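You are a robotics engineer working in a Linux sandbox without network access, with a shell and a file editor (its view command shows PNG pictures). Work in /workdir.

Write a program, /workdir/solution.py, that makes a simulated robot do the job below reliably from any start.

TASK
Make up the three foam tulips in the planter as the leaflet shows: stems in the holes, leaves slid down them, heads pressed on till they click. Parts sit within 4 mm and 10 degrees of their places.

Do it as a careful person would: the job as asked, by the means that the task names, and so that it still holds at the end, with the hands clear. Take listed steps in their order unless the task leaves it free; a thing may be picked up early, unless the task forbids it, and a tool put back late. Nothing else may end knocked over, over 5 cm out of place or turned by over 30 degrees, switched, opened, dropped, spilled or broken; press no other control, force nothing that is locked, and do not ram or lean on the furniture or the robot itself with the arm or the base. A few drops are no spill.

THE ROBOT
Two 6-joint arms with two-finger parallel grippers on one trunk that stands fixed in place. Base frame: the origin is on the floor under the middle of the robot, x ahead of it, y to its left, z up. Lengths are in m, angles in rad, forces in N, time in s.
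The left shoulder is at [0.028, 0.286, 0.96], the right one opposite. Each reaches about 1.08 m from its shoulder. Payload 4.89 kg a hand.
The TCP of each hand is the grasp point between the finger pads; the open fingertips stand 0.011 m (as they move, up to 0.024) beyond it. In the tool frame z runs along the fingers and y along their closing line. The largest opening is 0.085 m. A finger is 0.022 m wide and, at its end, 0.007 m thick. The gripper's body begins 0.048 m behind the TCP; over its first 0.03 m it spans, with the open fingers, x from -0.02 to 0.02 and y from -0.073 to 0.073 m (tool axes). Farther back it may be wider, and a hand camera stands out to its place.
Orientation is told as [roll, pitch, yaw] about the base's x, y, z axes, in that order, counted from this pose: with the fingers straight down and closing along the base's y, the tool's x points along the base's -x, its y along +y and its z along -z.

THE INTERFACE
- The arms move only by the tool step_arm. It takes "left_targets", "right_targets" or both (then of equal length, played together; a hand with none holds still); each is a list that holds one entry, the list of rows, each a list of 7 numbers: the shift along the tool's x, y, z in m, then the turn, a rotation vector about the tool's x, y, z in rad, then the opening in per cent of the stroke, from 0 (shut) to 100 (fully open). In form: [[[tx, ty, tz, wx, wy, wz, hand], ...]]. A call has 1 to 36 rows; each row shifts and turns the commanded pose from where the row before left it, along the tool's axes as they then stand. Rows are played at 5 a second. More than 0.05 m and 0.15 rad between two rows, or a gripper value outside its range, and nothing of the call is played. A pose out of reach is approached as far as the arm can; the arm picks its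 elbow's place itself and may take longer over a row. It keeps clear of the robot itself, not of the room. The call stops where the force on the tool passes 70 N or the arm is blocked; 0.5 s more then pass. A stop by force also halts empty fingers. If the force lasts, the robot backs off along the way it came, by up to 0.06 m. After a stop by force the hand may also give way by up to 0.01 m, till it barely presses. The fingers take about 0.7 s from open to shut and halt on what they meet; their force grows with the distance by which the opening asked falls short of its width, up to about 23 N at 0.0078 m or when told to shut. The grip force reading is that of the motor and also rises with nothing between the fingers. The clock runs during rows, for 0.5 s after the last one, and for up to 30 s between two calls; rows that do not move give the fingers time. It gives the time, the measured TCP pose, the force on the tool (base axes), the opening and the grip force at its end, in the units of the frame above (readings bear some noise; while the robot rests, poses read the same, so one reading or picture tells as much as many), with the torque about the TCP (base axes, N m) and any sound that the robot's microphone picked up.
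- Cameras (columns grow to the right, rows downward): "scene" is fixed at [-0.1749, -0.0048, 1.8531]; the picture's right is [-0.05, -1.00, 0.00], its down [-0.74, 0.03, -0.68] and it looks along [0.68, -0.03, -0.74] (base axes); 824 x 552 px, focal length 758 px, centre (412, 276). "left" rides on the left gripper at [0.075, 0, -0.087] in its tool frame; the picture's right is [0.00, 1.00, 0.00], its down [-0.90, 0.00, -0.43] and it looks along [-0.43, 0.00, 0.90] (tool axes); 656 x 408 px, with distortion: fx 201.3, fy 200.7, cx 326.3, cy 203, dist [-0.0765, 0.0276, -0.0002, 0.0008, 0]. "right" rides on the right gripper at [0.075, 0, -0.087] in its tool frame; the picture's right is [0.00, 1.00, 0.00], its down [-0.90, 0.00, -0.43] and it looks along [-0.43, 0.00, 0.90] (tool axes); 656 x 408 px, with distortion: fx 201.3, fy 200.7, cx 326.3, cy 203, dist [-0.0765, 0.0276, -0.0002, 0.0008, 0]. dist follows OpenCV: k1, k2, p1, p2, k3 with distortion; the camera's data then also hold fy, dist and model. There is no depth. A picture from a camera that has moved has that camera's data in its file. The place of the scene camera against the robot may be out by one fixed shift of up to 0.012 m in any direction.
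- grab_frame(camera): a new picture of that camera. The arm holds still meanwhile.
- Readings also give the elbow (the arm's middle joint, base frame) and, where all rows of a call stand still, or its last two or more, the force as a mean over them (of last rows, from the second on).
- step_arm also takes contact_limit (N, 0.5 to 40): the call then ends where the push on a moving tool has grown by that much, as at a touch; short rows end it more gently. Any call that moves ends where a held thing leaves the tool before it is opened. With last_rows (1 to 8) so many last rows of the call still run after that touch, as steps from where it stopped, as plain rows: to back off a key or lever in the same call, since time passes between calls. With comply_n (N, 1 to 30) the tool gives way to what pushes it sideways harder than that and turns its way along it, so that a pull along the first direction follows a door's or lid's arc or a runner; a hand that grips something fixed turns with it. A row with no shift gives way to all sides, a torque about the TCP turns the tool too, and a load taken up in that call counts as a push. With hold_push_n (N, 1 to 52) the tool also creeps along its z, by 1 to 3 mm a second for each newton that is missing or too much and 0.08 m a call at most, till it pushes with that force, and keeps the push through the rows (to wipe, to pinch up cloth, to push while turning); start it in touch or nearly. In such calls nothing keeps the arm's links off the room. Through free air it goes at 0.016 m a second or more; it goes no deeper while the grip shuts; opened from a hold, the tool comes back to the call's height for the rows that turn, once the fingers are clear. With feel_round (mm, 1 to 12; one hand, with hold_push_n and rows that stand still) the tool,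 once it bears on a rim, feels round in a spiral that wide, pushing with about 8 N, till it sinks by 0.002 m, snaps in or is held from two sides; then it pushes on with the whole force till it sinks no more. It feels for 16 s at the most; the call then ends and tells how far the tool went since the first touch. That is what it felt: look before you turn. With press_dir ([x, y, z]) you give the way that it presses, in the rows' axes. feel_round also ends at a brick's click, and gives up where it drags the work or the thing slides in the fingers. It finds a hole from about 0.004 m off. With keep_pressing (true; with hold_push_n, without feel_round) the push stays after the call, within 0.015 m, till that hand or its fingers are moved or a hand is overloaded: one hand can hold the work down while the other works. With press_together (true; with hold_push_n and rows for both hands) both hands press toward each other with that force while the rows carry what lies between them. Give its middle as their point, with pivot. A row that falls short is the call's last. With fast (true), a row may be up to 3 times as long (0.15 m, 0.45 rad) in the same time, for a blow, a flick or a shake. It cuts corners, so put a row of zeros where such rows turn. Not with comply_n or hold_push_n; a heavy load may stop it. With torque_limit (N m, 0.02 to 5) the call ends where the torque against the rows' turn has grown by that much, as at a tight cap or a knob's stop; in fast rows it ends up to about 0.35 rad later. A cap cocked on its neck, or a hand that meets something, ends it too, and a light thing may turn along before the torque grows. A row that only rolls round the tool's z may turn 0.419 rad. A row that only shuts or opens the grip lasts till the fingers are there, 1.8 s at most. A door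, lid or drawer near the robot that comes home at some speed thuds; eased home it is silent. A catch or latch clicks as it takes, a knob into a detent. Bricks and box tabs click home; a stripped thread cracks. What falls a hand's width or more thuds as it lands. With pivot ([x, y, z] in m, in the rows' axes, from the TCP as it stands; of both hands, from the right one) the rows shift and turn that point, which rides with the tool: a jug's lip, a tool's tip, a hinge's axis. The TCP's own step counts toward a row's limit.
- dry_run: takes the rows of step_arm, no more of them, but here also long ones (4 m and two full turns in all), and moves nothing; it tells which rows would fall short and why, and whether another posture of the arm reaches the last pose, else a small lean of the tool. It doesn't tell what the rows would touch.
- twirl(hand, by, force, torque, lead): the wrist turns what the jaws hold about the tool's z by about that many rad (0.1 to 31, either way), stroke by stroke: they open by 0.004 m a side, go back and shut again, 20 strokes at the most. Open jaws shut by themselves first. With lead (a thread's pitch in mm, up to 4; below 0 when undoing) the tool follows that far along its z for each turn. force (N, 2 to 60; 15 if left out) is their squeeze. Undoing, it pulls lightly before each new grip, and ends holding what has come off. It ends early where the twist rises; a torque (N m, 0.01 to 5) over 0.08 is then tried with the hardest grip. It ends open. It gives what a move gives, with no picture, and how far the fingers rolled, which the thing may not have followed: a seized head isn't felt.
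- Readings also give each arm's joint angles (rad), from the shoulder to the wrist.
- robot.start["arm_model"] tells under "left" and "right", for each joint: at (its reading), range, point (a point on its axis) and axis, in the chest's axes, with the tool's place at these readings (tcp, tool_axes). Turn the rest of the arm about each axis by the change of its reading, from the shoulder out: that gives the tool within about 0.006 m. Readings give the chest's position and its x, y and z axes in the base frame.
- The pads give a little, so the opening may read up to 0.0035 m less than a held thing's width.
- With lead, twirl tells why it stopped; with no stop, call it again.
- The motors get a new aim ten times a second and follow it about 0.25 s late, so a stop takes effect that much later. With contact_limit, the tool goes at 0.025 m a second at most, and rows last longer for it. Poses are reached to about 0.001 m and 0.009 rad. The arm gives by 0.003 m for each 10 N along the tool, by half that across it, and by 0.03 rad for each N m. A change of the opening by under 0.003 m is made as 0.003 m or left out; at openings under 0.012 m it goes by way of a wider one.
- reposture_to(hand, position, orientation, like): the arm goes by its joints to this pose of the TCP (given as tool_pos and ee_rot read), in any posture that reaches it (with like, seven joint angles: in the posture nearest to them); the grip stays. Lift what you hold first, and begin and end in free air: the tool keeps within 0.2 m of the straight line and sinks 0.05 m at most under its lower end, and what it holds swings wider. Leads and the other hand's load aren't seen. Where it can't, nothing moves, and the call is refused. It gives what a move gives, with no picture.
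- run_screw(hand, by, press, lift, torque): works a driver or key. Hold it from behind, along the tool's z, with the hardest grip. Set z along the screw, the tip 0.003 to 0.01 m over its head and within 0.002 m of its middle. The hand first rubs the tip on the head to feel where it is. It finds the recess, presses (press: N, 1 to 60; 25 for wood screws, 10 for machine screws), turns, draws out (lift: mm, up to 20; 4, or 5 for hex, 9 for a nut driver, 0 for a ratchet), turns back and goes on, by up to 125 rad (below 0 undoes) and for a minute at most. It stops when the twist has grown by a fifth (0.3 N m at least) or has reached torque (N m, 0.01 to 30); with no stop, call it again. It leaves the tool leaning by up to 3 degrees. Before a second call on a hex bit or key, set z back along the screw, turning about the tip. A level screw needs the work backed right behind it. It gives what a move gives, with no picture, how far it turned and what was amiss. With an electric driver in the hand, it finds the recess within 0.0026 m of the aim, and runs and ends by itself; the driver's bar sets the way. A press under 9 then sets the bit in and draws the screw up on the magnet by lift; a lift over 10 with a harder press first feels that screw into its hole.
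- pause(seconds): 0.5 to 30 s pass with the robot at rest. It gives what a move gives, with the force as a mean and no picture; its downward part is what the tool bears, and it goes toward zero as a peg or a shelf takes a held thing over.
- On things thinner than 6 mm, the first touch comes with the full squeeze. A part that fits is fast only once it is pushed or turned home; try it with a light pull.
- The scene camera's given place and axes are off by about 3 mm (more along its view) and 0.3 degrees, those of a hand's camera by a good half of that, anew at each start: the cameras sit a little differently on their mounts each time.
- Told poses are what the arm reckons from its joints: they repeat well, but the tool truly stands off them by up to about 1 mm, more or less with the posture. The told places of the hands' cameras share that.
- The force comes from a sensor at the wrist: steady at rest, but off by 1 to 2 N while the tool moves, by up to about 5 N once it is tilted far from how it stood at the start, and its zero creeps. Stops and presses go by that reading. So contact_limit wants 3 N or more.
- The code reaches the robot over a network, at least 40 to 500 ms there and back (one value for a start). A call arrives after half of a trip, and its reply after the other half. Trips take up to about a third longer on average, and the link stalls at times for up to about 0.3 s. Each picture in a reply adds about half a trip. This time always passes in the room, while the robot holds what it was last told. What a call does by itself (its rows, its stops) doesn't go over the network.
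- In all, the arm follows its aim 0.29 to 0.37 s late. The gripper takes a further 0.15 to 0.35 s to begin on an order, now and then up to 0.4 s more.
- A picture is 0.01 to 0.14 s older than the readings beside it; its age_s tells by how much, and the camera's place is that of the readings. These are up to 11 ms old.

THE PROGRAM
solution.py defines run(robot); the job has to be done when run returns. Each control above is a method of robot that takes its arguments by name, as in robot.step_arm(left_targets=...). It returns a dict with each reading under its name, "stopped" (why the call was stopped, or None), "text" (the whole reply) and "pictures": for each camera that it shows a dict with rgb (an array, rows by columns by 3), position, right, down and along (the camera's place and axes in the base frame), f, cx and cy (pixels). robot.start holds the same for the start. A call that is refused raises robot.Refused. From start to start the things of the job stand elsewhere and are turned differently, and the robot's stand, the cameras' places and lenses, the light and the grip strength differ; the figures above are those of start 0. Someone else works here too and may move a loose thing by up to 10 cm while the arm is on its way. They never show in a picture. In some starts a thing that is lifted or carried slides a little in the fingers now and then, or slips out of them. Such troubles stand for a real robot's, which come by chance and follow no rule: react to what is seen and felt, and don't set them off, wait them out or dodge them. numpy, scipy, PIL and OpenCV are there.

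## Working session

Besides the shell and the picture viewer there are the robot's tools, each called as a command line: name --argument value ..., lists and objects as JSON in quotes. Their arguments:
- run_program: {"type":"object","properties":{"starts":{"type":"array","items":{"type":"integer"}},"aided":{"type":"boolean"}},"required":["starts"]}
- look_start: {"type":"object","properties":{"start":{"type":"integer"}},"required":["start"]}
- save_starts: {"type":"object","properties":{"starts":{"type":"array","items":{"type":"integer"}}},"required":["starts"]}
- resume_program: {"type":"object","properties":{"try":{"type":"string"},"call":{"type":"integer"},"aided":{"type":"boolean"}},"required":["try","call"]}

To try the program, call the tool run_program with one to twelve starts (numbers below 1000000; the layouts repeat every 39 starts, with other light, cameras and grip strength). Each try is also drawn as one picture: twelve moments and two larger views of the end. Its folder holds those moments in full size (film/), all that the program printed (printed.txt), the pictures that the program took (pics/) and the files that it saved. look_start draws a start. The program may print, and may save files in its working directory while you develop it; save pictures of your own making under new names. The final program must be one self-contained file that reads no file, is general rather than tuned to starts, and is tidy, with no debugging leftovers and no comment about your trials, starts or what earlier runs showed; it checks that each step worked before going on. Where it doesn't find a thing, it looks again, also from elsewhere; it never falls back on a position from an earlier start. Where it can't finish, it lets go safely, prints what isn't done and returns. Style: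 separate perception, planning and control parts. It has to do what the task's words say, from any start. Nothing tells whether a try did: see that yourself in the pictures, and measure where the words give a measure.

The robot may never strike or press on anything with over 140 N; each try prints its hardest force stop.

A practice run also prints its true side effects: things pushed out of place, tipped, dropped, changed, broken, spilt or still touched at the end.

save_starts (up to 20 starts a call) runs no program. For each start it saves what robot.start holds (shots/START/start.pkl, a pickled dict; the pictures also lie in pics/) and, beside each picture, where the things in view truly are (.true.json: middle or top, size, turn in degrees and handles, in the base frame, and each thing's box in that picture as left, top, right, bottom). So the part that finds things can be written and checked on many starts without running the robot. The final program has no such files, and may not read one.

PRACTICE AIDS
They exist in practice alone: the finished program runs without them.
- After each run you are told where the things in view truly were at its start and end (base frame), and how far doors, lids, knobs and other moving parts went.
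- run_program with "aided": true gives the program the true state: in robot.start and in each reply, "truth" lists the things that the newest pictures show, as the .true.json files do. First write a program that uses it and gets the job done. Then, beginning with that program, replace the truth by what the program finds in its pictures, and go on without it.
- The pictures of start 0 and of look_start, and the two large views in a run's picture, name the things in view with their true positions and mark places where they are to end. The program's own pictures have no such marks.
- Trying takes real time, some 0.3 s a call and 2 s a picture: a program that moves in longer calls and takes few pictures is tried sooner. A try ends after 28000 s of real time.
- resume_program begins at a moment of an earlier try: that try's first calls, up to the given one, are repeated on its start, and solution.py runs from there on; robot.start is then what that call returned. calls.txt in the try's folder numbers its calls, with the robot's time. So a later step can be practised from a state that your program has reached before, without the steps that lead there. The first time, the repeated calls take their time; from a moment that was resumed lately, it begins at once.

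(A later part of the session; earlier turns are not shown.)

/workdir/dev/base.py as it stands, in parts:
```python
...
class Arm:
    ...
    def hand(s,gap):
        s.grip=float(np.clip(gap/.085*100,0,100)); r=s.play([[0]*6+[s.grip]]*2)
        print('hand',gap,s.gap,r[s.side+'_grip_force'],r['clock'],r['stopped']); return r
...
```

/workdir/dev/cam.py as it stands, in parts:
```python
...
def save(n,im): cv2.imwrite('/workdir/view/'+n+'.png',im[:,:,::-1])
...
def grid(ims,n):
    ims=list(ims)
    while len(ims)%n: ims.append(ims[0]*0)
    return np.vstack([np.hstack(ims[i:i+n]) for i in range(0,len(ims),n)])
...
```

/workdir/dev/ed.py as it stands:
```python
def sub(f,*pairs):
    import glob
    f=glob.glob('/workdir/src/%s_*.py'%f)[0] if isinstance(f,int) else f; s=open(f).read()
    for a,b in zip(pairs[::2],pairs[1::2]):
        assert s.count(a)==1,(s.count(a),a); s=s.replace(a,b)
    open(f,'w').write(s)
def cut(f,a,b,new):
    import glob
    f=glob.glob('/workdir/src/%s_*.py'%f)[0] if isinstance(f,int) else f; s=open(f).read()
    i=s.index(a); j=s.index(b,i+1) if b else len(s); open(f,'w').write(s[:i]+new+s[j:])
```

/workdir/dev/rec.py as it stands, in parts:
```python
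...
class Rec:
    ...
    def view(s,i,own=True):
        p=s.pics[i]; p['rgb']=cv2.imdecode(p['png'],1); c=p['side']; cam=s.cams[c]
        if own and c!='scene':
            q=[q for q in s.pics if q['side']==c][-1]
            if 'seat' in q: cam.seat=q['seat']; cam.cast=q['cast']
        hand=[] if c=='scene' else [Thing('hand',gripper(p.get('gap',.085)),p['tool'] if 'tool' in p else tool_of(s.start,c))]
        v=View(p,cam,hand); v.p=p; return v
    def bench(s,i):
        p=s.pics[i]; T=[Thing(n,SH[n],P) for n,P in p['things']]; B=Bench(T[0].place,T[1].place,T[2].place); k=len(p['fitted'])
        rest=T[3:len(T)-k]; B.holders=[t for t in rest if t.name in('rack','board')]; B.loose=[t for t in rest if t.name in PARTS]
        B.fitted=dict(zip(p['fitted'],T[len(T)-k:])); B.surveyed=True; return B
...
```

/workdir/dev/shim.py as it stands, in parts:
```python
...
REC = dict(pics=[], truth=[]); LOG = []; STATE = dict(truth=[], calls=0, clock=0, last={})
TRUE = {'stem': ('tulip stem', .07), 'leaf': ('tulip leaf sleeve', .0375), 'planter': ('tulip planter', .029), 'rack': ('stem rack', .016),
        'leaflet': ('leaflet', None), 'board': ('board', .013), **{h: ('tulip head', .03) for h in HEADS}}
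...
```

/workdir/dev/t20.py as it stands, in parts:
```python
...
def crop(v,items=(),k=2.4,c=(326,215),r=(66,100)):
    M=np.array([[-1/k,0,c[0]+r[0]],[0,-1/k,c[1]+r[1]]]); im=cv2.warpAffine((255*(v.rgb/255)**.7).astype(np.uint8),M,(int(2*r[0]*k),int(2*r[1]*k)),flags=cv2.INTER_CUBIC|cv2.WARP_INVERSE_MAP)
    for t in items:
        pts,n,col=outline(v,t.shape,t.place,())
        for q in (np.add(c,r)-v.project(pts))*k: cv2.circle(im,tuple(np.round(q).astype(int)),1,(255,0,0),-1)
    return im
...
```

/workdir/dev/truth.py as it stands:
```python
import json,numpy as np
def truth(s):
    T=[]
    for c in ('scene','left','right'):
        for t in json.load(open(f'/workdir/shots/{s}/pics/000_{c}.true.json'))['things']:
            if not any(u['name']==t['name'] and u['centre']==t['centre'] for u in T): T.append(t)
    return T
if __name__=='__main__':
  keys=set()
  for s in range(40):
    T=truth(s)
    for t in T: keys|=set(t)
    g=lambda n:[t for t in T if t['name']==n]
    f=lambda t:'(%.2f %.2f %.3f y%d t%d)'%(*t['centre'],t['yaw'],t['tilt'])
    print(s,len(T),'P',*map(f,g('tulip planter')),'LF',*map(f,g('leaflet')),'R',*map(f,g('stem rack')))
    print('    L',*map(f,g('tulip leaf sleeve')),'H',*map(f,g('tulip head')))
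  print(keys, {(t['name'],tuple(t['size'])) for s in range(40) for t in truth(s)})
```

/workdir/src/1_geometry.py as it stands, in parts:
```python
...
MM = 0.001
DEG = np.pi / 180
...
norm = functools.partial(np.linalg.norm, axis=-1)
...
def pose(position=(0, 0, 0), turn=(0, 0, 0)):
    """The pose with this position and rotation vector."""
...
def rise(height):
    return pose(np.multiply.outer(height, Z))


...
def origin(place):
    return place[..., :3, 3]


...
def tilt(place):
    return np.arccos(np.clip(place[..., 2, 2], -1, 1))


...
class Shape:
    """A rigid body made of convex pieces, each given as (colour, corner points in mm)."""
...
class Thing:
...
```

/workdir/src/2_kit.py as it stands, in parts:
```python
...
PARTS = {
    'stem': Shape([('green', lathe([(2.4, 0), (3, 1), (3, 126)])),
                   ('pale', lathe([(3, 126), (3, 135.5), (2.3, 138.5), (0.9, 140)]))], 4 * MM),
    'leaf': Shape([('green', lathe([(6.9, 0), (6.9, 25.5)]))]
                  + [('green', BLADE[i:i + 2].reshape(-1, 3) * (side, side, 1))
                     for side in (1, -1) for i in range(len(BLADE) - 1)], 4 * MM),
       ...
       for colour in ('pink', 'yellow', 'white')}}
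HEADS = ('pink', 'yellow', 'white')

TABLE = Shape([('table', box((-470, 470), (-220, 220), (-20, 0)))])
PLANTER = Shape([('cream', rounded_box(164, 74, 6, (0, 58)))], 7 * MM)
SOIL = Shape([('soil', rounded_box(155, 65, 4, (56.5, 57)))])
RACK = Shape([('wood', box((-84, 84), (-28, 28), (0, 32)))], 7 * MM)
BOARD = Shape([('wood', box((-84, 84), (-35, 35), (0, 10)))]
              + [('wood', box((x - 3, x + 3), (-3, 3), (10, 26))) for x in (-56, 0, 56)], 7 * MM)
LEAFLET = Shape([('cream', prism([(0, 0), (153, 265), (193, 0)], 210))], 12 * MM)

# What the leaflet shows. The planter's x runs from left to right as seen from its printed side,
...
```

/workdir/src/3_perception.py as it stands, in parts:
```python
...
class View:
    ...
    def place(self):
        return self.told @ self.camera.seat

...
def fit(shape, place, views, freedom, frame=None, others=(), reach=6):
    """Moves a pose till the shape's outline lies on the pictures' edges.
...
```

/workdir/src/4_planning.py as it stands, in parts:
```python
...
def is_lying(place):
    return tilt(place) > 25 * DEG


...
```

```bash
cd /workdir; for s in 29 9; do echo == $s; grep -E 'FAULT|SETBACK|held|PICK|SET DOWN|ENTER|HOME|STOP|PINCH|END' runs/013_start$s/log.txt | grep -v 'stem' | cut -c1-130 | head -90; done
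```

```text
== 29
 35 p15   ENTER 0.00 10.86
 37 p15   HOME 48.26
 54 p20   ENTER 0.00 11.06
 56 p20   HOME 48.46
 74 p25   ENTER 0.00 7.48
 76 p25   HOME 28.28
 79 p26 PICK <leaf e[-0.6 1.4 -0.2] t0.2/0.0 y-0.3> 0.80 slant 0.00 w 19.00
 88 p28   held 0.71 0.96 18.40 <leaf e[0.5 1.3 -0.7] t1.9/2.0 y-2.2> d [0.4 -0.2 0.1]
 90 p29   held 0.80 1.00 18.40 <leaf e[-0.1 0.4 -1.0] t1.1/1.0 y-1.6> d [1.9 1.0 0.1]
 92 p30   held 0.77 1.00 18.40 <leaf e[-0.1 1.0 -0.7] t0.2/1.0 y-0.7> d [0.2 -0.2 -0.1]
 94 p30   ENTER 0.00 11.36
 95 p30   HOME 27.67
 98 p31 FAULT slide 18.16
 98 p31 PICK <leaf e[0.8 0.2 -0.6] t0.2/0.0 y-0.6> 5.65 slant 0.22 w 20.52
109 p33   held 0.20 0.81 14.40 <leaf e[0.9 -1.8 68.9] t4.1/0.0 y-2.1> d [-0.0 0.2 -24.0]
110 p33 SETBACK the leaf part is not in the hand
130 p42 FAULT slide 13.87
130 p42 PICK <leaf e[0.7 0.2 -0.3] t0.1/0.0 y-1.7> 5.55 slant 0.09 w 20.56
139 p44   held 0.22 0.83 14.00 <leaf e[-1.1 -4.3 75.0] t1.7/0.0 y0.1> d [-0.6 -0.2 -12.3]
140 p44 SETBACK the leaf part is not in the hand
160 p53 FAULT slide 12.18
160 p53 PICK <leaf e[0.3 0.8 -1.2] t0.1/0.0 y-0.8> 5.54 slant 0.07 w 20.56
167 p54     mv 10 8 e [0.2 0.0 -18.9] 0.30 F [0.8 -0.6 0.4] gap 13.60 0.20 t 393.70 stopped in row 4 (right hand): the held thing 
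167 p54 SETBACK a move was stopped in row 4 (right hand): the held thing left the tool
169 p55   held 0.17 0.88 13.60 <leaf e[-3.5 -7.3 60.9] t5.3/0.0 y8.6> d [-1.4 1.5 -0.9]
170 p55 SETBACK the leaf part is not in the hand
190 p64 FAULT slide 16.80
190 p64 PICK <leaf e[0.3 0.8 -0.4] t0.3/0.0 y-0.3> 4.83 slant 0.27 w 19.95
199 p66   held 0.84 1.00 18.00 <leaf e[0.5 1.6 -0.2] t2.8/2.0 y-1.0> d [0.2 0.2 -16.0]
201 p66 SET DOWN <leaf e[195.0 -279.5 -55.5] t0.2/0.0 y10.1> -0.00
223 p75 PICK <leaf e[0.3 0.0 -1.2] t0.5/0.0 y-1.3> 2.01 slant 15.00 w 19.00
232 p77   held 0.80 1.00 18.40 <leaf e[0.6 1.0 -1.4] t1.3/0.0 y1.0> d [0.7 0.5 -0.1]
234 p78   held 0.82 1.00 18.40 <leaf e[1.1 -0.4 -1.3] t1.4/2.0 y0.5> d [-0.0 -0.3 0.2]
236 p79   held 0.80 1.00 18.40 <leaf e[1.9 -1.0 -1.0] t0.6/0.0 y0.2> d [-0.3 -0.2 0.1]
238 p79   ENTER 0.00 12.13
239 p79   HOME 26.90
242 p80 PICK <leaf e[-0.3 1.7 -0.7] t87.0/87.0> 7.12 slant 80.00 w 19.00
252 p82   held 0.72 0.86 22.00 <leaf e[-0.1 1.7 1.1] t85.6/87.0> d [0.5 0.5 0.3]
254 p82 SET DOWN <leaf e[207.6 -236.3 -82.4] t85.4/0.0 y83.7> 0.00
276 p91 PICK <leaf e[0.3 0.6 -1.2] t86.8/87.0> 6.79 slant 40.00 w 19.00
286 p93   held 0.88 1.00 20.00 <leaf e[-0.4 2.0 -1.9] t89.2/85.0> d [0.6 1.7 -0.4]
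288 p94   held 0.80 0.95 20.00 <leaf e[-0.2 1.5 0.5] t0.6/4.0 y-2.5> d [-0.6 1.4 -1.5]
290 p95   held 0.80 0.95 20.00 <leaf e[-0.4 1.8 0.8] t0.2/4.0 y-2.0> d [-0.0 0.4 0.1]
292 p95   ENTER 0.00 11.56
293 p95   HOME 27.38
303 p99 FAULT slide 16.68
303 p99 PICK <pink e[-0.2 1.2 -0.9] t0.6/0.0> 0.10 slant 0.00 w 34.50
312 p101   held 0.32 1.00 23.60 <pink e[2.3 -0.4 -0.3] t0.8/0.0> d [1.6 -0.4 -15.9]
314 p102   held 0.30 1.00 23.60 <pink e[1.1 -0.8 -0.3] t0.2/1.0> d [-0.1 0.3 -0.1]
318 p103   held 0.49 1.00 32.80 <pink e[1.0 0.1 -0.9] t0.2/1.0> d [-0.1 1.4 -0.6]
321 p103   ENTER 0.00 10.95
322 p103   HOME 13.13
334 p105 FAULT slide 15.63
334 p105 PICK <white e[0.8 0.7 -0.4] t0.6/0.0> 0.02 slant 0.00 w 34.50
337 p106 SETBACK the white part is no longer where it was
357 p115 PICK <white e[1.1 0.9 0.1] t96.3/98.0> 3.26 slant 96.25 w 59.98
366 p117   held 0.51 1.00 46.40 <white e[3.0 0.1 -3.9] t95.9/93.0> d [0.9 1.4 -4.8]
368 p117 SET DOWN <white e[84.4 38.3 -75.1] t96.0/93.0> -0.00
390 p126 FAULT slide 15.46
390 p126 PICK <white e[0.4 0.9 -0.5] t96.4/97.0> 4.04 slant 96.38 w 60.68
397 p127     mv 7  e [-0.4 0.0 -0.1] 0.00 F [-0.2 0.2 1.5] gap 49.20 5.40 t 1007.20 stopped in row 7 (right hand): the held thing 
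401 p128   held 0.62 1.00 49.20 <white e[3.1 2.3 -4.2] t96.3/97.0> d [1.5 2.7 -3.6]
403 p128 SET DOWN <white e[-83.3 -0.8 -75.3] t96.3/97.0> -0.00
425 p137 PICK <white e[0.2 1.2 -0.2] t97.0/97.0> 6.75 slant 70.00 w 34.50
433 p138     mv 7  e [0.1 -0.1 0.3] 0.00 F [-0.1 -1.5 1.2] gap 30.00 18.50 t 1107.10 stopped in row 7 (right hand): the held thing
437 p139   held 0.50 1.00 24.00 <white e[3.9 2.1 -15.6] t96.7/97.0> d [4.9 -0.2 -14.8]
439 p140   held 0.34 1.00 24.00 <white e[14.8 -4.3 -1.7] t0.1/1.0> d [0.3 0.7 -5.3]
441 p141   held 0.34 1.00 24.00 <white e[13.8 -4.9 -1.0] t0.1/1.0> d [0.0 0.0 -0.2]
443 p141   ENTER 0.00 10.44
444 p141   HOME 14.34
447 p142 SETBACK the white part does not show in its place
467 p151 SETBACK no white part is to be seen
486 p160 SETBACK no white part is to be seen
506 p169 SETBACK no white part is to be seen
526 p178 SETBACK no white part is to be seen
545 p187 SETBACK no white part is to be seen
565 p196 SETBACK no white part is to be seen
565 p196 STOP too many setbacks
565 p196 END leaf 2 <leaf e[-0.6 0.2 0.3] t0.0/0.0 y7.7> 1.26 1.80 False
565 p196 END leaf 1 <leaf e[0.8 1.0 0.3] t0.0/0.0 y-20.3> 1.03 4.94 False
565 p196 END leaf 0 <leaf e[-0.8 0.9 0.3] t0.0/0.0 y3.7> 0.83 -3.54 False
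565 p196 END pink 0 <pink e[-1.8 0.9 -0.2] t0.0/0.0> 1.96 -0.00 True
== 9
 37 p15   ENTER 0.00 11.83
 39 p15   HOME 49.13
 42 p16 FAULT slide 6.55
 57 p20   ENTER 0.00 11.41
 59 p20   HOME 40.81
 80 p25   ENTER 0.00 10.75
 82 p25   HOME 28.54
 85 p26 PICK <leaf e[0.6 1.3 0.3] t0.6/0.0 y0.2> 0.24 slant 0.00 w 19.00
 94 p28   held 0.77 1.00 18.90 <leaf e[-0.0 2.2 -0.6] t0.3/0.0 y2.0> d [0.2 -0.0 -0.0]
 96 p29   held 0.79 1.00 18.90 <leaf e[-0.2 1.4 -0.5] t0.8/0.0 y0.3> d [-0.6 1.1 0.0]
 98 p30   held 0.77 1.00 18.90 <leaf e[0.8 1.6 -0.0] t0.3/0.0 y0.4> d [-0.1 0.2 0.0]
100 p30   ENTER 0.00 11.36
101 p30   HOME 26.81
104 p31 FAULT slide 19.23
104 p31 PICK <leaf e[0.8 1.1 0.2] t0.1/0.0 y-0.3> 0.04 slant 0.00 w 19.00
112 p33   held 0.76 0.97 18.90 <leaf e[-0.0 1.2 -1.2] t1.7/1.0 y-1.4> d [0.3 0.6 -19.7]
114 p34   held 0.73 1.00 18.90 <leaf e[-0.5 1.7 -0.0] t0.6/1.0 y-0.9> d [-0.1 0.7 0.2]
116 p35   held 0.71 0.97 18.90 <leaf e[0.3 2.0 0.0] t0.6/2.0 y-1.1> d [0.2 -0.3 0.0]
121 p35   ENTER 0.00 11.13
122 p35   HOME 28.71
125 p36 FAULT slide 18.58
125 p36 PICK <leaf e[0.2 1.3 0.4] t0.2/0.0 y0.3> 3.31 slant 0.24 w 62.20
134 p38   held 0.00 0.00 55.50 <leaf e[0.8 1.0 94.0] t0.5/0.0 y-0.1> d [-0.0 0.0 -0.0]
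135 p38 SETBACK the leaf part is not in the hand
154 p47 FAULT slide 18.34
154 p47 PICK <leaf e[0.0 1.5 0.3] t0.3/0.0 y-0.5> 3.57 slant 0.30 w 62.20
164 p49   held 0.00 0.00 55.90 <leaf e[0.6 1.7 93.7] t0.1/0.0 y0.6> d [-0.1 -0.0 -0.0]
165 p49 SETBACK the leaf part is not in the hand
184 p58 FAULT slide 6.02
184 p58 PICK <leaf e[0.4 1.7 -0.1] t0.5/0.0 y-0.6> 3.61 slant 0.48 w 62.20
194 p60   held 0.93 1.00 64.00 <leaf e[0.1 2.0 1.0] t0.8/1.0 y-0.2> d [-0.3 0.8 -4.2]
196 p60 SET DOWN <leaf e[123.7 -232.9 -54.3] t0.1/0.0 y-34.9> 0.00
217 p69 PICK <leaf e[1.0 1.6 -0.6] t0.2/0.0 y1.2> 0.63 slant 0.00 w 19.00
227 p71   held 0.76 1.00 18.90 <leaf e[1.4 1.8 -0.9] t0.8/0.0 y-1.1> d [0.3 1.2 0.2]
229 p72   held 0.75 1.00 18.90 <leaf e[0.3 2.0 -1.5] t0.5/1.0 y-1.4> d [0.4 0.1 0.2]
231 p73   held 0.76 1.00 18.90 <leaf e[0.5 1.8 -0.9] t0.4/1.0 y-1.7> d [0.0 -0.1 -0.0]
234 p73   ENTER 0.00 11.14
235 p73   HOME 28.46
245 p77 PICK <pink e[0.6 1.6 -1.2] t0.5/0.0> 0.04 slant 0.00 w 34.50
254 p79   held 0.40 1.00 25.20 <pink e[-0.5 1.5 -1.6] t0.4/1.0> d [-0.1 1.1 0.3]
256 p80   held 0.49 1.00 25.20 <pink e[0.6 3.0 -1.4] t0.5/0.0> d [0.9 0.8 -0.2]
258 p81   held 0.66 1.00 34.00 <pink e[-0.5 1.7 -1.1] t0.4/0.0> d [-1.2 -1.2 0.2]
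260 p81   ENTER 0.00 11.89
261 p81   HOME 14.31
273 p83 FAULT slide 16.25
273 p83 PICK <white e[0.6 1.9 -0.7] t0.5/0.0> 0.18 slant 0.00 w 34.50
282 p85   held 0.33 1.00 24.40 <white e[-1.5 -1.7 -0.0] t0.7/2.0> d [-1.0 -0.8 -15.7]
284 p86   held 0.36 1.00 24.40 <white e[-1.3 -1.9 0.2] t0.6/2.0> d [-0.1 -0.2 -0.0]
286 p87   held 0.59 1.00 31.80 <white e[-0.0 -0.3 -0.7] t0.0/1.0> d [1.1 1.8 -0.1]
289 p87   ENTER 0.00 11.10
290 p87   HOME 13.58
305 p89 PICK <yellow e[0.8 2.2 -0.3] t0.6/0.0> 0.15 slant 0.00 w 34.50
314 p91   held 0.31 1.00 24.80 <yellow e[0.9 2.1 0.0] t0.6/0.0> d [1.1 0.1 -0.1]
316 p92   held 0.29 1.00 24.80 <yellow e[-0.0 3.5 -0.3] t0.2/1.0> d [0.9 0.7 -0.1]
320 p93   held 0.11 0.16 18.10 <yellow e[43.8 -22.6 58.9] t0.2/0.0> d [0.1 -0.2 -0.1]
321 p93 SETBACK the yellow part is not in the hand
469 p156 SETBACK no yellow part is to be seen
616 p219 SETBACK no yellow part is to be seen
1150 p444 SETBACK the yellow parts cannot be brought to their places
1684 p669 SETBACK the yellow parts cannot be brought to their places
2089 p840 SETBACK no yellow part is to be seen
2623 p1065 SETBACK the yellow parts cannot be brought to their places
3157 p1290 SETBACK the yellow parts cannot be brought to their places
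3157 p1290 STOP too many setbacks
3157 p1290 END leaf 0 <leaf e[0.4 2.5 0.7] t0.0/0.0 y-0.5> 1.07 0.31 False
3157 p1290 END leaf 2 <leaf e[0.3 1.7 0.7] t0.0/0.0 y-0.5> 0.51 -0.12 False
3157 p1290 END leaf 1 <leaf e[0.4 2.6 0.7] t0.0/0.0 y3.5> 0.96 -3.62 False
3157 p1290 END pink 0 <pink e[-0.6 2.5 0.2] t0.0/0.0> 2.79 -0.00 True
3157 p1290 END white 2 <white e[0.3 1.7 0.2] t0.0/0.0> 1.30 -0.00 True
```

```bash
cd /workdir; cat dev/t20.py dev/rec.py dev/lib.py; sed -n '/^33[0-9] /p' runs/013_start29/log.txt | cut -c1-200; sed -n '/^3[12][0-9] /p' runs/013_start9/log.txt | cut -c1-200; sed -n '/^1\(59\|6[0-4]\) /p' runs/013_start39/log.txt | cut -c1-200
```

```text
from rec import *
def crop(v,items=(),k=2.4,c=(326,215),r=(66,100)):
    M=np.array([[-1/k,0,c[0]+r[0]],[0,-1/k,c[1]+r[1]]]); im=cv2.warpAffine((255*(v.rgb/255)**.7).astype(np.uint8),M,(int(2*r[0]*k),int(2*r[1]*k)),flags=cv2.INTER_CUBIC|cv2.WARP_INVERSE_MAP)
    for t in items:
        pts,n,col=outline(v,t.shape,t.place,())
        for q in (np.add(c,r)-v.project(pts))*k: cv2.circle(im,tuple(np.round(q).astype(int)),1,(255,0,0),-1)
    return im
if __name__=='__main__':
    ims=[]
    for a in sys.argv[1:]:
        d,i=a.split(':'); R=Rec(d); v=R.view(int(i)); p=v.p
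        im=crop(v,[Thing('',PARTS[p['name']],p['held'])] if 'held' in p else []); cv2.putText(im,a[-10:],(4,14),0,.45,(255,255,0),1); ims.append(im)
    C.save('a',C.grid(ims,4))
from lib import *
SH={'table':TABLE,'leaflet':LEAFLET,'planter':PLANTER,'rack':RACK,'board':BOARD,**PARTS}
class FakeArm:
    def __init__(s,st,side):
        s.model=ArmModel(st,side); s.tool=tool_of(st,side); s.joints=np.array(st[side+'_joint angles'])[s.model.used]; s.gap=.085; s.side=side; s.load=None
    def goto(s,T,q=None):
        s.tool=T; s.joints=s.model.solve(T[None])[0][0] if q is None else q
class Rec:
    def __init__(s,d):
        d=glob.glob('/workdir/runs/'+d)[0]; s.r=pickle.load(open(d+'/rec.pkl','rb')); s.pics=s.r['pics']; s.start=s.r['start']; s.cams={c:Camera() for c in('scene','left','right')}
    def view(s,i,own=True):
        p=s.pics[i]; p['rgb']=cv2.imdecode(p['png'],1); c=p['side']; cam=s.cams[c]
        if own and c!='scene':
            q=[q for q in s.pics if q['side']==c][-1]
            if 'seat' in q: cam.seat=q['seat']; cam.cast=q['cast']
        hand=[] if c=='scene' else [Thing('hand',gripper(p.get('gap',.085)),p['tool'] if 'tool' in p else tool_of(s.start,c))]
        v=View(p,cam,hand); v.p=p; return v
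    def bench(s,i):
        p=s.pics[i]; T=[Thing(n,SH[n],P) for n,P in p['things']]; B=Bench(T[0].place,T[1].place,T[2].place); k=len(p['fitted'])
        rest=T[3:len(T)-k]; B.holders=[t for t in rest if t.name in('rack','board')]; B.loose=[t for t in rest if t.name in PARTS]
        B.fitted=dict(zip(p['fitted'],T[len(T)-k:])); B.surveyed=True; return B
    def planner(s,i):
        p=s.pics[i]; w=p['side']; o='left' if w=='right' else 'right'; A={k:FakeArm(s.start,k) for k in(w,o)}
        q=A[o].model.parked; A[o].goto(A[o].model.tools(q[None])[0],q); A[w].goto(p['tool']); A[w].gap=p['gap']
        return Planner(A[w],A[o],s.bench(i))
def why(P,tool,gap,close=()):
    q,st=P.model.solve(tool[None]); hand=gripper(gap); out={'strain':round(float(st[0]),1),'all':round(float(P.clearance(tool[None],q,gap,close)[0])*1e3,1)}
    out['floor']=round((apply(tool,np.vstack(hand.corners))[:,2].min()-TABLE_TOP)*1e3,1)
    balls=P.model.balls(q)[0]
    for t in P.bench.things():
        pts=apply(inv(tool),t.cloud); d=hand.distance(pts); b=(cKDTree(t.cloud).query(balls)[0]-P.model.ball_radii).min()
        if d.min()<.012: out[t.name+'@']=(round(d.min()*1e3,1),np.round(pts[d.argmin()]*1e3).tolist())
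        if b<.025: out[t.name+'_arm']=round(b*1e3)
    out['trunk']=round(float((TRUNK.distance(balls[8:])-P.model.ball_radii[8:]).min())*1e3)
    return {k:(float(v) if isinstance(v,np.floating) else v) for k,v in out.items()}
import sys,glob,pickle,time,os
for f in sorted(glob.glob('/workdir/src/[0-9]_*.py')): exec(compile(open(f).read(),f,'exec'))
import cam as C
log=lambda *a:None
from truth import truth
np.set_printoptions(precision=2,suppress=True,linewidth=170)
def tool_of(r,side): return pose(r[side+'_tool_pos'],Rotation.from_euler('xyz',r[side+'_ee_rot']).as_rotvec())@DOWN
def start_views(s):
    st=pickle.load(open(f'/workdir/shots/{s}/start.pkl','rb')); cams={c:Camera() for c in st['pictures']}
    return st,cams,[View(p,cams[c],[] if c=='scene' else [Thing('hand',gripper(.085),tool_of(st,c))]) for c,p in st['pictures'].items()]
def tpose(t,h): return pose(np.array(t['centre'])-Z*h)@spin(t['yaw']*DEG)
def overlay(view,items,k=4,r=45,centre=None,others=(),gamma=.8):
    c=view.project(items[0].middle if centre is None else centre); M=np.array([[-1/k,0,c[0]+r],[0,-1/k,c[1]+r]])
    im=cv2.warpAffine((255*(view.rgb/255)**gamma).astype(np.uint8),M,(int(2*r*k),)*2,flags=cv2.INTER_CUBIC|cv2.WARP_INVERSE_MAP)
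    for t in items:
        pts,n,col=outline(view,t.shape,t.place,others)
        for q in (c+r-view.project(pts))*k: cv2.circle(im,tuple(np.round(q).astype(int)),1,(255,0,0),-1)
    return im
330 p105     mv 15 3.50 e [0.8 0.1 7.8] 0.24 F [0.3 -0.3 2.2] gap 0.00 33.30 t 816.30 stopped in row 12 (right hand): the force on the tool changed by as much as 
330 p105   TOUCH [0.8 0.1 1.8] drag [0.5 2.4 0.0]
331 p105     mv 3 12 e [-0.5 0.1 1.1] 0.29 F [0.3 -1.1 3.2] gap 0.00 31.10 t 817.70  
332 p105     mv 31 26 e [1.0 0.0 28.6] 0.51 F [-0.3 -0.1 5.4] gap 0.00 30.90 t 821.80 stopped in row 17 (right hand): the force on the tool changed by as much as snap
332 p105   PRESS 26 [1.2 3.0 0.5] 1
333 p105     mv 7 40 e [-1.4 -0.4 -1.2] 0.00 F [0.5 0.0 0.2] gap 0.00 33.40 t 824.10  
334 p105     mv 4  e [0.5 0.1 -0.3] 0.00 F [0.5 -0.3 0.9] gap 0.00 32.70 t 825.80  
334 p105 FAULT slide 15.63
334 p105 PICK <white e[0.8 0.7 -0.4] t0.6/0.0> 0.02 slant 0.00 w 34.50
335 p105     mv 2  e [0.1 -0.2 0.6] 0.00 F [0.3 0.0 1.2] gap 46.40 0.10 t 828.20  
336 p105     mv 16  e [0.2 0.8 0.3] 0.19 F [0.2 -0.6 0.1] gap 46.40 0.10 t 832.30  thud
337 p106   refit 0.00 0.00 <white e[79.8 12.7 -0.4] t0.6/0.0>
337 p106 SETBACK the white part is no longer where it was
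338 p106     mv 2  e [0.1 -0.1 0.1] 0.00 F [0.1 -0.6 0.3] gap 85.30 0.10 t 834.60  
339 p106     mv 29  e [-0.2 -1.0 -3.2] 0.12 F [0.6 1.1 1.0] gap 85.30 0.10 t 841.50  
310 p90     mv 15 5 e [-0.0 0.3 -0.5] 0.17 F [0.1 0.2 -0.3] gap 46.20 0.00 t 688.50  
311 p90     mv 7  e [0.0 -0.1 1.2] 0.00 F [-0.1 0.2 2.5] gap 24.80 10.30 t 691.70  
312 p90     mv 10 8 e [-0.5 0.4 -1.0] 0.37 F [0.8 0.4 -0.7] gap 24.80 10.40 t 694.60  
313 p90     mv 4  e [-0.1 -0.8 0.1] 0.18 F [0.2 1.0 -0.8] gap 24.80 10.10 t 696.20  
314 p91   held 0.31 1.00 24.80 <yellow e[0.9 2.1 0.0] t0.6/0.0> d [1.1 0.1 -0.1]
315 p91     mv 10  e [-0.3 -0.4 0.2] 0.55 F [0.0 0.2 -0.6] gap 24.80 9.50 t 699.70  
316 p92   held 0.29 1.00 24.80 <yellow e[-0.0 3.5 -0.3] t0.2/1.0> d [0.9 0.7 -0.1]
317 p92     mv 2  e [0.1 -0.1 0.0] 0.00 F [0.0 0.1 -0.8] gap 20.70 34.60 t 702.50  
318 p92     mv 2  e [0.0 0.0 0.0] 0.00 F [-0.1 0.1 -0.7] gap 18.10 0.10 t 704.30  thud
318 p92   planter 0.89 [0.4 0.3 -0.0] 0.10
318 p92   stem 0.59 <stem e[0.2 1.2 0.7] t0.3/0.0>
319 p92     mv 8 6 e [0.3 -0.4 -0.6] 0.21 F [0.2 0.2 0.0] gap 18.10 0.10 t 706.90  
320 p93   held 0.11 0.16 18.10 <yellow e[43.8 -22.6 58.9] t0.2/0.0> d [0.1 -0.2 -0.1]
321 p93     mv 2  e [-0.1 0.1 0.1] 0.00 F [0.1 0.2 -0.2] gap 0.00 30.50 t 709.00  
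321 p93 SETBACK the yellow part is not in the hand
322 p93     mv 2  e [0.0 0.0 0.0] 0.00 F [0.2 0.3 0.2] gap 85.10 0.10 t 711.40  
323 p93     mv 27  e [0.4 0.6 0.2] 0.54 F [0.0 -0.2 1.1] gap 85.10 0.10 t 717.80  
325 p94     mv 9  e [0.3 0.1 -0.7] 0.54 F [-0.3 -0.7 1.0] gap 85.10 0.10 t 721.10  
327 p95     mv 9  e [0.8 -0.2 -0.2] 0.23 F [-0.1 -0.7 1.1] gap 85.10 0.10 t 724.40  
329 p96     mv 9  e [0.1 0.7 0.8] 0.25 F [-0.4 -0.7 0.8] gap 85.10 0.00 t 727.90  
159 p45     mv 11 8 e [-0.0 0.4 1.0] 0.04 F [-0.6 -0.1 0.2] gap 18.40 15.90 t 356.00  
160 p45     mv 4  e [-0.6 0.4 -0.0] 0.04 F [-0.3 0.2 -0.4] gap 18.40 15.20 t 357.80  
161 p46   held 0.85 1.00 18.40 <leaf e[0.7 -0.6 -0.7] t0.8/1.0 y-1.2> d [0.3 -0.1 -8.1]
162 p46     mv 23  e [144.8 -278.2 -21.4] 78.52 F [-1.0 0.1 0.5] gap 8.80 0.10 t 360.90 stopped in row 8 (right hand): the held thing left the tool; the commanded  
162 p46 SETBACK a move was stopped in row 8 (right hand): the held thing left the tool
163 p46     mv 9 15 e [-0.1 0.3 -0.1] 0.06 F [-0.1 0.4 -0.5] gap 12.80 0.10 t 363.70  thud, thud
164 p47   held 0.04 0.00 12.80 <leaf e[113.7 -238.0 171.0] t2.4/0.0 y78.1> d [-0.0 0.1 0.1]
```

```bash
cd /workdir/dev; ls ../runs/013_start39 ../runs/013_start39/film; grep -n '' ../runs/013_start39/calls.txt | sed -n 160,166p | cut -c1-300; cat > t24.py <<'E'
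from rec import *
R=Rec('013_start39')
for i in (45,46,47): print(i, origin(R.pics[i]['tool']), [(t['name'][-8:],np.round(t['centre'],3).tolist()) for t in R.pics[i]['truth'] if 'leaf ' in t['name']])
B=R.bench(46); print(B.table.place, B.planter.place)
R=Rec('013_start29')
ims=[R.view(i).rgb.astype(np.uint8) for i in (105,106)]
for i in (104,105,106,107,108): print(i, origin(R.pics[i]['tool']), [(np.round(t['centre'],3).tolist(),t['tilt']) for t in R.pics[i]['truth'] if 'head' in t['name']])
C.save('a',C.grid(ims,2))
E
python t24.py
```

```text
../runs/013_start39:
calls.txt
film
film.png
log.txt
pics
printed.txt
rec.pkl
solution.py

../runs/013_start39/film:
00_0s.png
01_33s.png
02_80s.png
03_103s.png
04_131s.png
05_167s.png
06_226s.png
07_286s.png
08_361s.png
09_453s.png
10_601s.png
11_744s.png
160:160 357.8 s step_arm
161:161 358.1 s grab_frame
162:162 360.9 s step_arm
163:163 363.7 s step_arm
164:164 364.0 s grab_frame
165:165 365.9 s step_arm
166:166 368.3 s step_arm
45 [ 0.88 -0.37  0.83] [('f sleeve', [0.744, -0.09, 0.813]), ('f sleeve', [0.625, -0.079, 0.757]), ('f sleeve', [0.871, -0.355, 0.757])]
46 [ 0.87 -0.36  0.84] [('f sleeve', [0.744, -0.09, 0.813]), ('f sleeve', [0.625, -0.079, 0.757]), ('f sleeve', [0.871, -0.354, 0.833])]
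47 [ 0.86 -0.33  0.99] [('f sleeve', [0.744, -0.09, 0.813]), ('f sleeve', [0.625, -0.079, 0.757]), ('f sleeve', [0.808, -0.458, 0.009])]
[[ 0.71  0.71  0.    0.74]
 [-0.71  0.71  0.   -0.01]
 [ 0.    0.    1.    0.72]
 [ 0.    0.    0.    1.  ]] [[ 0.64  0.77  0.    0.74]
 [-0.77  0.64 -0.   -0.09]
 [-0.   -0.    1.    0.72]
 [ 0.    0.    0.    1.  ]]
104 [ 0.71 -0.2   0.97] [([0.706, -0.201, 0.885], 0), ([0.43, 0.091, 0.75], 0), ([0.509, 0.103, 0.75], 0)]
105 [ 0.71 -0.2   0.99] [([0.706, -0.201, 0.885], 0), ([0.43, 0.091, 0.75], 0), ([0.509, 0.103, 0.75], 0)]
106 [0.51 0.1  0.85] [([0.708, -0.2, 0.884], 0), ([0.43, 0.091, 0.75], 0), ([0.577, 0.173, 0.738], 98)]
107 [ 0.92 -0.41  0.99] [([0.708, -0.2, 0.884], 0), ([0.43, 0.091, 0.75], 0), ([0.577, 0.173, 0.738], 98)]
108 [ 0.84 -0.26  1.01] [([0.708, -0.2, 0.884], 0), ([0.43, 0.091, 0.75], 0), ([0.577, 0.173, 0.738], 98)]
```

View /workdir/view/a.png

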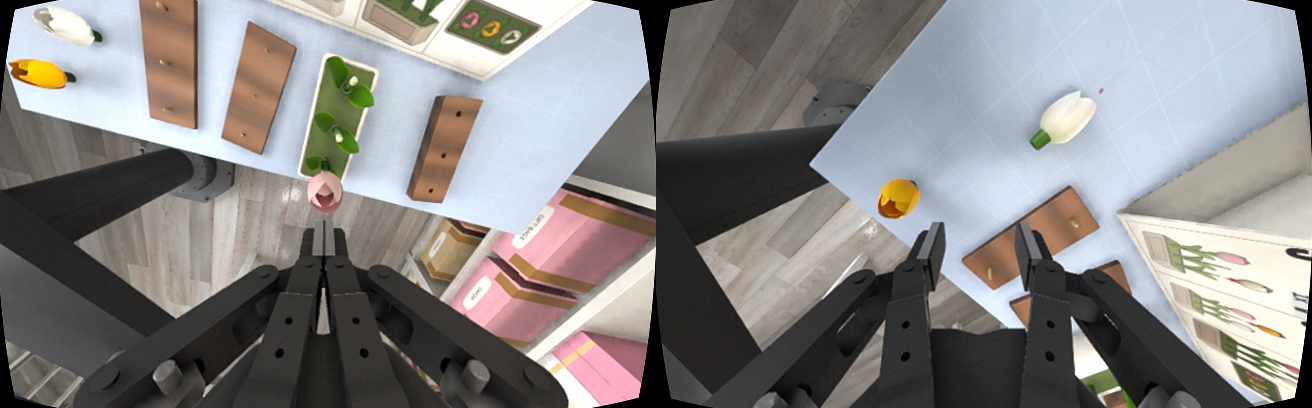

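```bash
cd /workdir/dev; python t20.py 013_start14:59 013_start14:61 013_start14:65 013_start14:71 013_start14:93 013_start14:127 013_start29:139 013_start29:101
```

```text
(no output)
```

View /workdir/view/a.png

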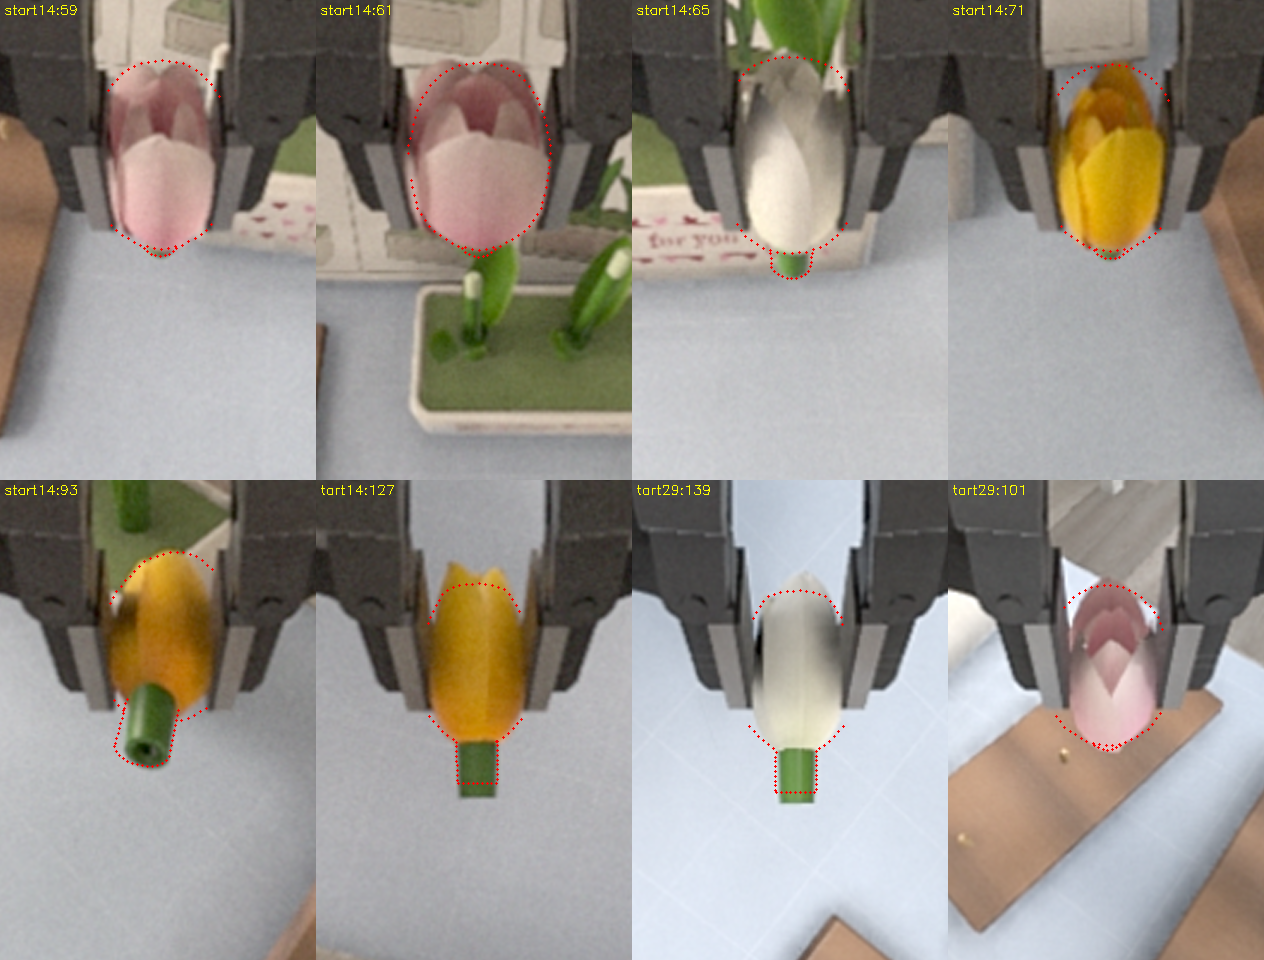

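```bash
cd /workdir/dev; sed -n 284,298p ../src/3_perception.py; cat > t25.py <<'E'
from rec import *
from t20 import crop
def squashed(part,hand,gap,which,extra):
    across=hand[:3,1]@part.place[:3,:3]; sh=part.shape
    ratio=min(1,(gap+extra)/np.ptp(np.vstack(sh.corners)@across))
    mid=np.array([0,0,.0295])
    return Shape([(c,(p-(1-ratio)*np.outer((p-mid)@across,across)*(which or c!='green'))/MM) for c,p in zip(sh.colours,sh.corners)])
rows=[];ims=[]
for d in ('013_start14','013_start29','013_start9','013_start20','013_start21'):
    R=Rec(d)
    for i,p in enumerate(R.pics):
        if p.get('name') in HEADS and 'held' in p and 23<p['gap']*1e3<31 or p.get('name') in HEADS and 45<p['gap']*1e3<55:
            v=R.view(i); prior=p['tool']@p['prior']; name=p['name']
            t=min((t for t in p['truth'] if 'head' in t['name']),key=lambda t:norm(np.subtract(t['centre'],origin(prior@rise(.03)))))
            e=np.subtract(t['centre'],origin(prior@rise(.03)))
            if norm(e)>.04: continue
            P=pose(e)@prior; qs=[]
            for which,extra in ((0,1),(0,0),(1,0),(0,.002),(1,.002)):
                sh=squashed(Thing(name,PARTS[name],P),p['tool'],p['gap'],which,extra)
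                frame=pose(origin(P),Rotation.align_vectors([origin(P)-origin(v.place)],[Z])[0].as_rotvec())
                Q,q=fit(sh,P,[v],[2*MM,2*MM,.1*MM,DEG,DEG,DEG],frame,reach=8); qs.append(q)
                if (which,extra)==(0,0) and len(rows)%4==0: ims.append(crop(v,[Thing('',sh,Q)]))
            rows.append(qs); print(d[-2:],i,name,round(p['gap']*1e3,1),np.array(qs))
print(np.mean(rows,0)); C.save('a',C.grid(ims[:8],4))
E
python t25.py
```

```text
            miss, sure = find_edges(view, pixels, normals, colours, int(np.ceil(slack)))
            moves = [np.broadcast_to(a, points.shape) for a in frame[:3, :3].T]
            moves += [np.cross(a, points - origin(frame)) for a in frame[:3, :3].T]
            slopes = np.column_stack([((view.project(points + 1e-5 * move) - pixels) * normals).sum(1) * 1e5
                                      for move in moves]) * freedom
            blur = np.hypot(0.5, 0.4 * MM * view.focal[0] / norm(points - origin(view.place)))
            weight = sure ** 2 / (1 + (miss / (blur * slack / 2)) ** 2) / blur ** 2 * min(0.6, 40 / len(points))
            # An outline that is too wide or too narrow all round says nothing of the pose.
            evenly = weight / (weight.sum() + 4)
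            matrix += (slopes.T * weight) @ (slopes - evenly @ slopes)
            vector += (slopes.T * weight) @ (miss - evenly @ miss)
            found += (ramp(sure, 0.1, 0.35) * ramp(np.abs(miss) / blur, 2.5, 1.5)).sum()
            total += len(points)
        change += np.linalg.solve(matrix, vector) * freedom
    return frame @ pose(change[:3], change[3:]) @ inv(frame) @ place, found / (total + 8)
14 59 pink 24.8 [0.51 0.46 0.47 0.55 0.57]
14 60 pink 24.8 [0.46 0.53 0.55 0.57 0.6 ]
14 65 white 24.3 [0.38 0.56 0.63 0.54 0.61]
14 66 white 24.3 [0.37 0.6  0.61 0.56 0.63]
14 71 yellow 25.1 [0.31 0.64 0.69 0.51 0.5 ]
14 82 yellow 24.8 [0.15 0.62 0.64 0.39 0.41]
14 93 yellow 25.1 [0.47 0.6  0.65 0.69 0.8 ]
14 116 yellow 49.7 [0.53 0.77 0.83 0.7  0.75]
14 127 yellow 24.8 [0.18 0.55 0.76 0.44 0.64]
14 128 yellow 24.8 [0.32 0.64 0.76 0.51 0.65]
14 129 yellow 24.8 [0.33 0.65 0.75 0.55 0.64]
14 141 yellow 49.7 [0.54 0.67 0.69 0.59 0.68]
14 152 yellow 48.1 [0.57 0.66 0.69 0.63 0.69]
29 101 pink 23.6 [0.28 0.41 0.42 0.57 0.58]
29 102 pink 23.6 [0.35 0.4  0.41 0.55 0.56]
29 117 white 46.4 [0.45 0.74 0.81 0.71 0.76]
29 128 white 49.2 [0.47 0.55 0.8  0.53 0.78]
29 139 white 24.0 [0.31 0.57 0.74 0.56 0.77]
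29 140 white 24.0 [0.33 0.4  0.55 0.39 0.58]
29 141 white 24.0 [0.32 0.43 0.55 0.35 0.57]
t9 79 pink 25.2 [0.36 0.58 0.59 0.58 0.59]
t9 80 pink 25.2 [0.31 0.62 0.66 0.6  0.62]
t9 85 white 24.4 [0.34 0.5  0.53 0.5  0.52]
t9 86 white 24.4 [0.34 0.6  0.63 0.49 0.51]
t9 91 yellow 24.8 [0.25 0.62 0.67 0.58 0.6 ]
t9 92 yellow 24.8 [0.28 0.58 0.6  0.54 0.55]
20 89 pink 24.5 [0.25 0.69 0.71 0.65 0.68]
20 90 pink 24.5 [0.43 0.67 0.66 0.65 0.67]
20 101 yellow 24.8 [0.36 0.66 0.72 0.62 0.65]
20 102 yellow 24.8 [0.39 0.73 0.81 0.59 0.67]
21 100 pink 25.0 [0.38 0.54 0.57 0.53 0.56]
21 101 pink 25.0 [0.45 0.58 0.62 0.59 0.65]
21 106 white 24.6 [0.31 0.41 0.48 0.37 0.47]
21 117 white 25.0 [0.33 0.47 0.56 0.49 0.56]
21 118 white 25.0 [0.41 0.6  0.65 0.6  0.66]
21 123 yellow 25.0 [0.23 0.74 0.77 0.55 0.57]
21 124 yellow 25.0 [0.3  0.72 0.75 0.51 0.57]
[0.36 0.59 0.65 0.55 0.62]
```

View /workdir/view/a.png

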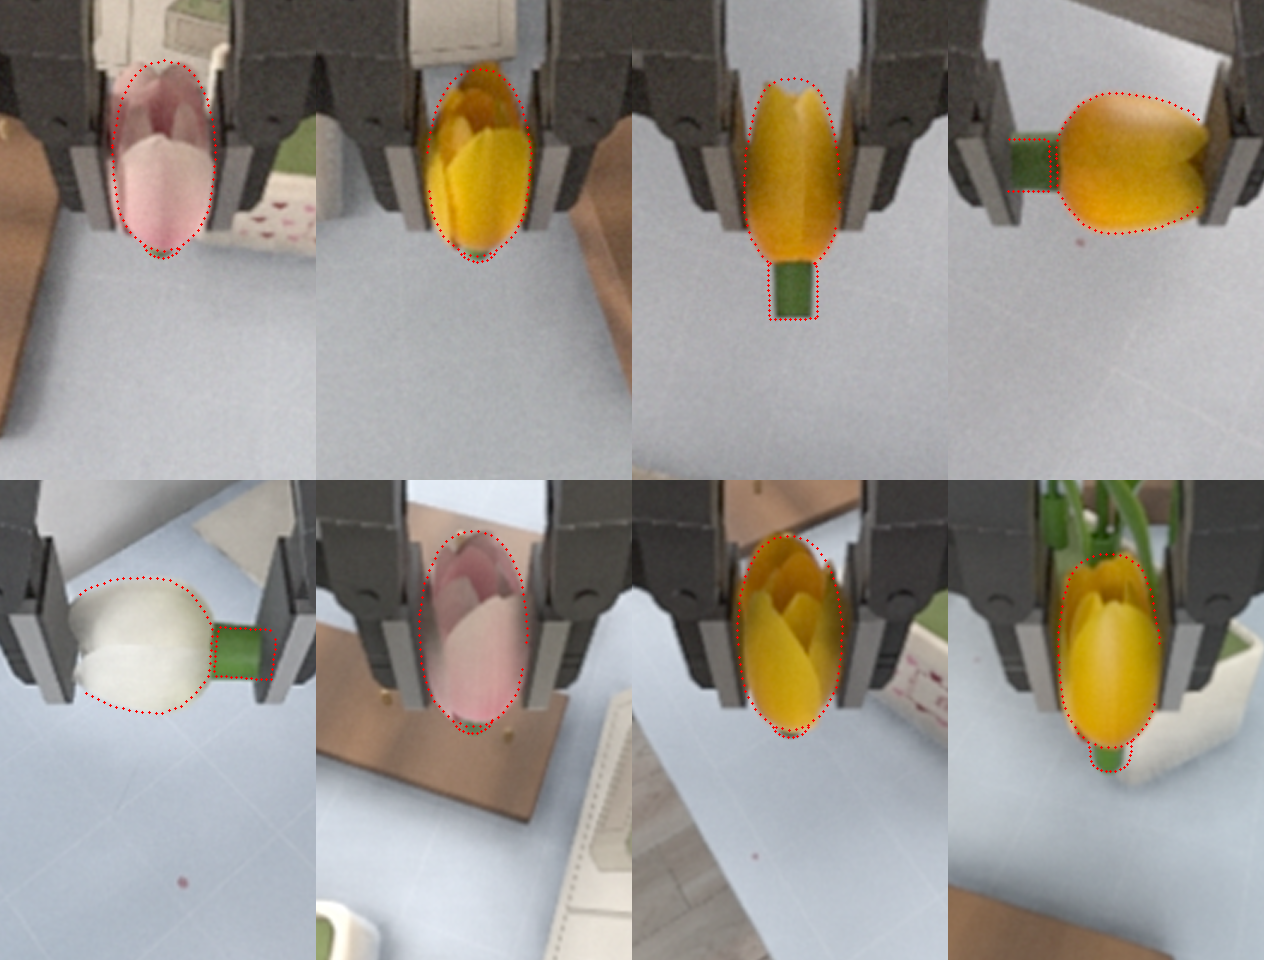

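```bash
cd /workdir/dev; cat > edit1.py <<'E'
from ed import *
sub(2,'''HEADS = ('pink', 'yellow', 'white')
''','''HEADS = ('pink', 'yellow', 'white')


def squashed(shape, direction, width):
    """A soft shape as it looks when it is squeezed to `width` along a direction."""
    give = max(0, 1 - width / np.ptp(np.vstack(shape.corners) @ direction))
    return Shape([(colour, (corners - give * np.outer((corners - shape.middle) @ direction, direction)) / MM)
                  for colour, corners in zip(shape.colours, shape.corners)])

''')
E
python edit1.py; cat > mkheld.py <<'E'
from rec import *
H={'stem':('tulip stem',.07),'leaf':('leaf sleeve',.0375),**{h:('head',.03) for h in HEADS}}
out=[]
for d in sorted(glob.glob('/workdir/runs/01[1-9]_*')):
    R=Rec(os.path.basename(d))
    for i,p in enumerate(R.pics[:200]):
        if 'held' in p and p.get('truth'):
            name=p['name']; key,h=H[name]; P=p['held']; c=origin(P@rise(h))
            T=[t for t in p['truth'] if key in t['name']]
            if not T: continue
            t=min(T,key=lambda t:norm(np.subtract(t['centre'],c))); e=np.subtract(t['centre'],c)
            if norm(e)>.03: continue
            if abs(tilt(P)/DEG-t['tilt'])>4: continue
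            v=R.view(i); q={k:p[k] for k in p if k not in('rgb','truth','things')}; q.update(seat=v.camera.seat,cast=v.camera.cast,true=pose(e)@P,h=h,id=os.path.basename(d)+':%d'%i)
            out.append(q)
pickle.dump(out,open('held.pkl','wb'))
import collections; print(collections.Counter((q['name'] if q['name'] not in HEADS else 'head',bool(is_lying(q['true']))) for q in out))
E
python mkheld.py
```

```text
Counter({('stem', False): 167, ('leaf', False): 150, ('head', False): 113, ('head', True): 16, ('leaf', True): 6})
```

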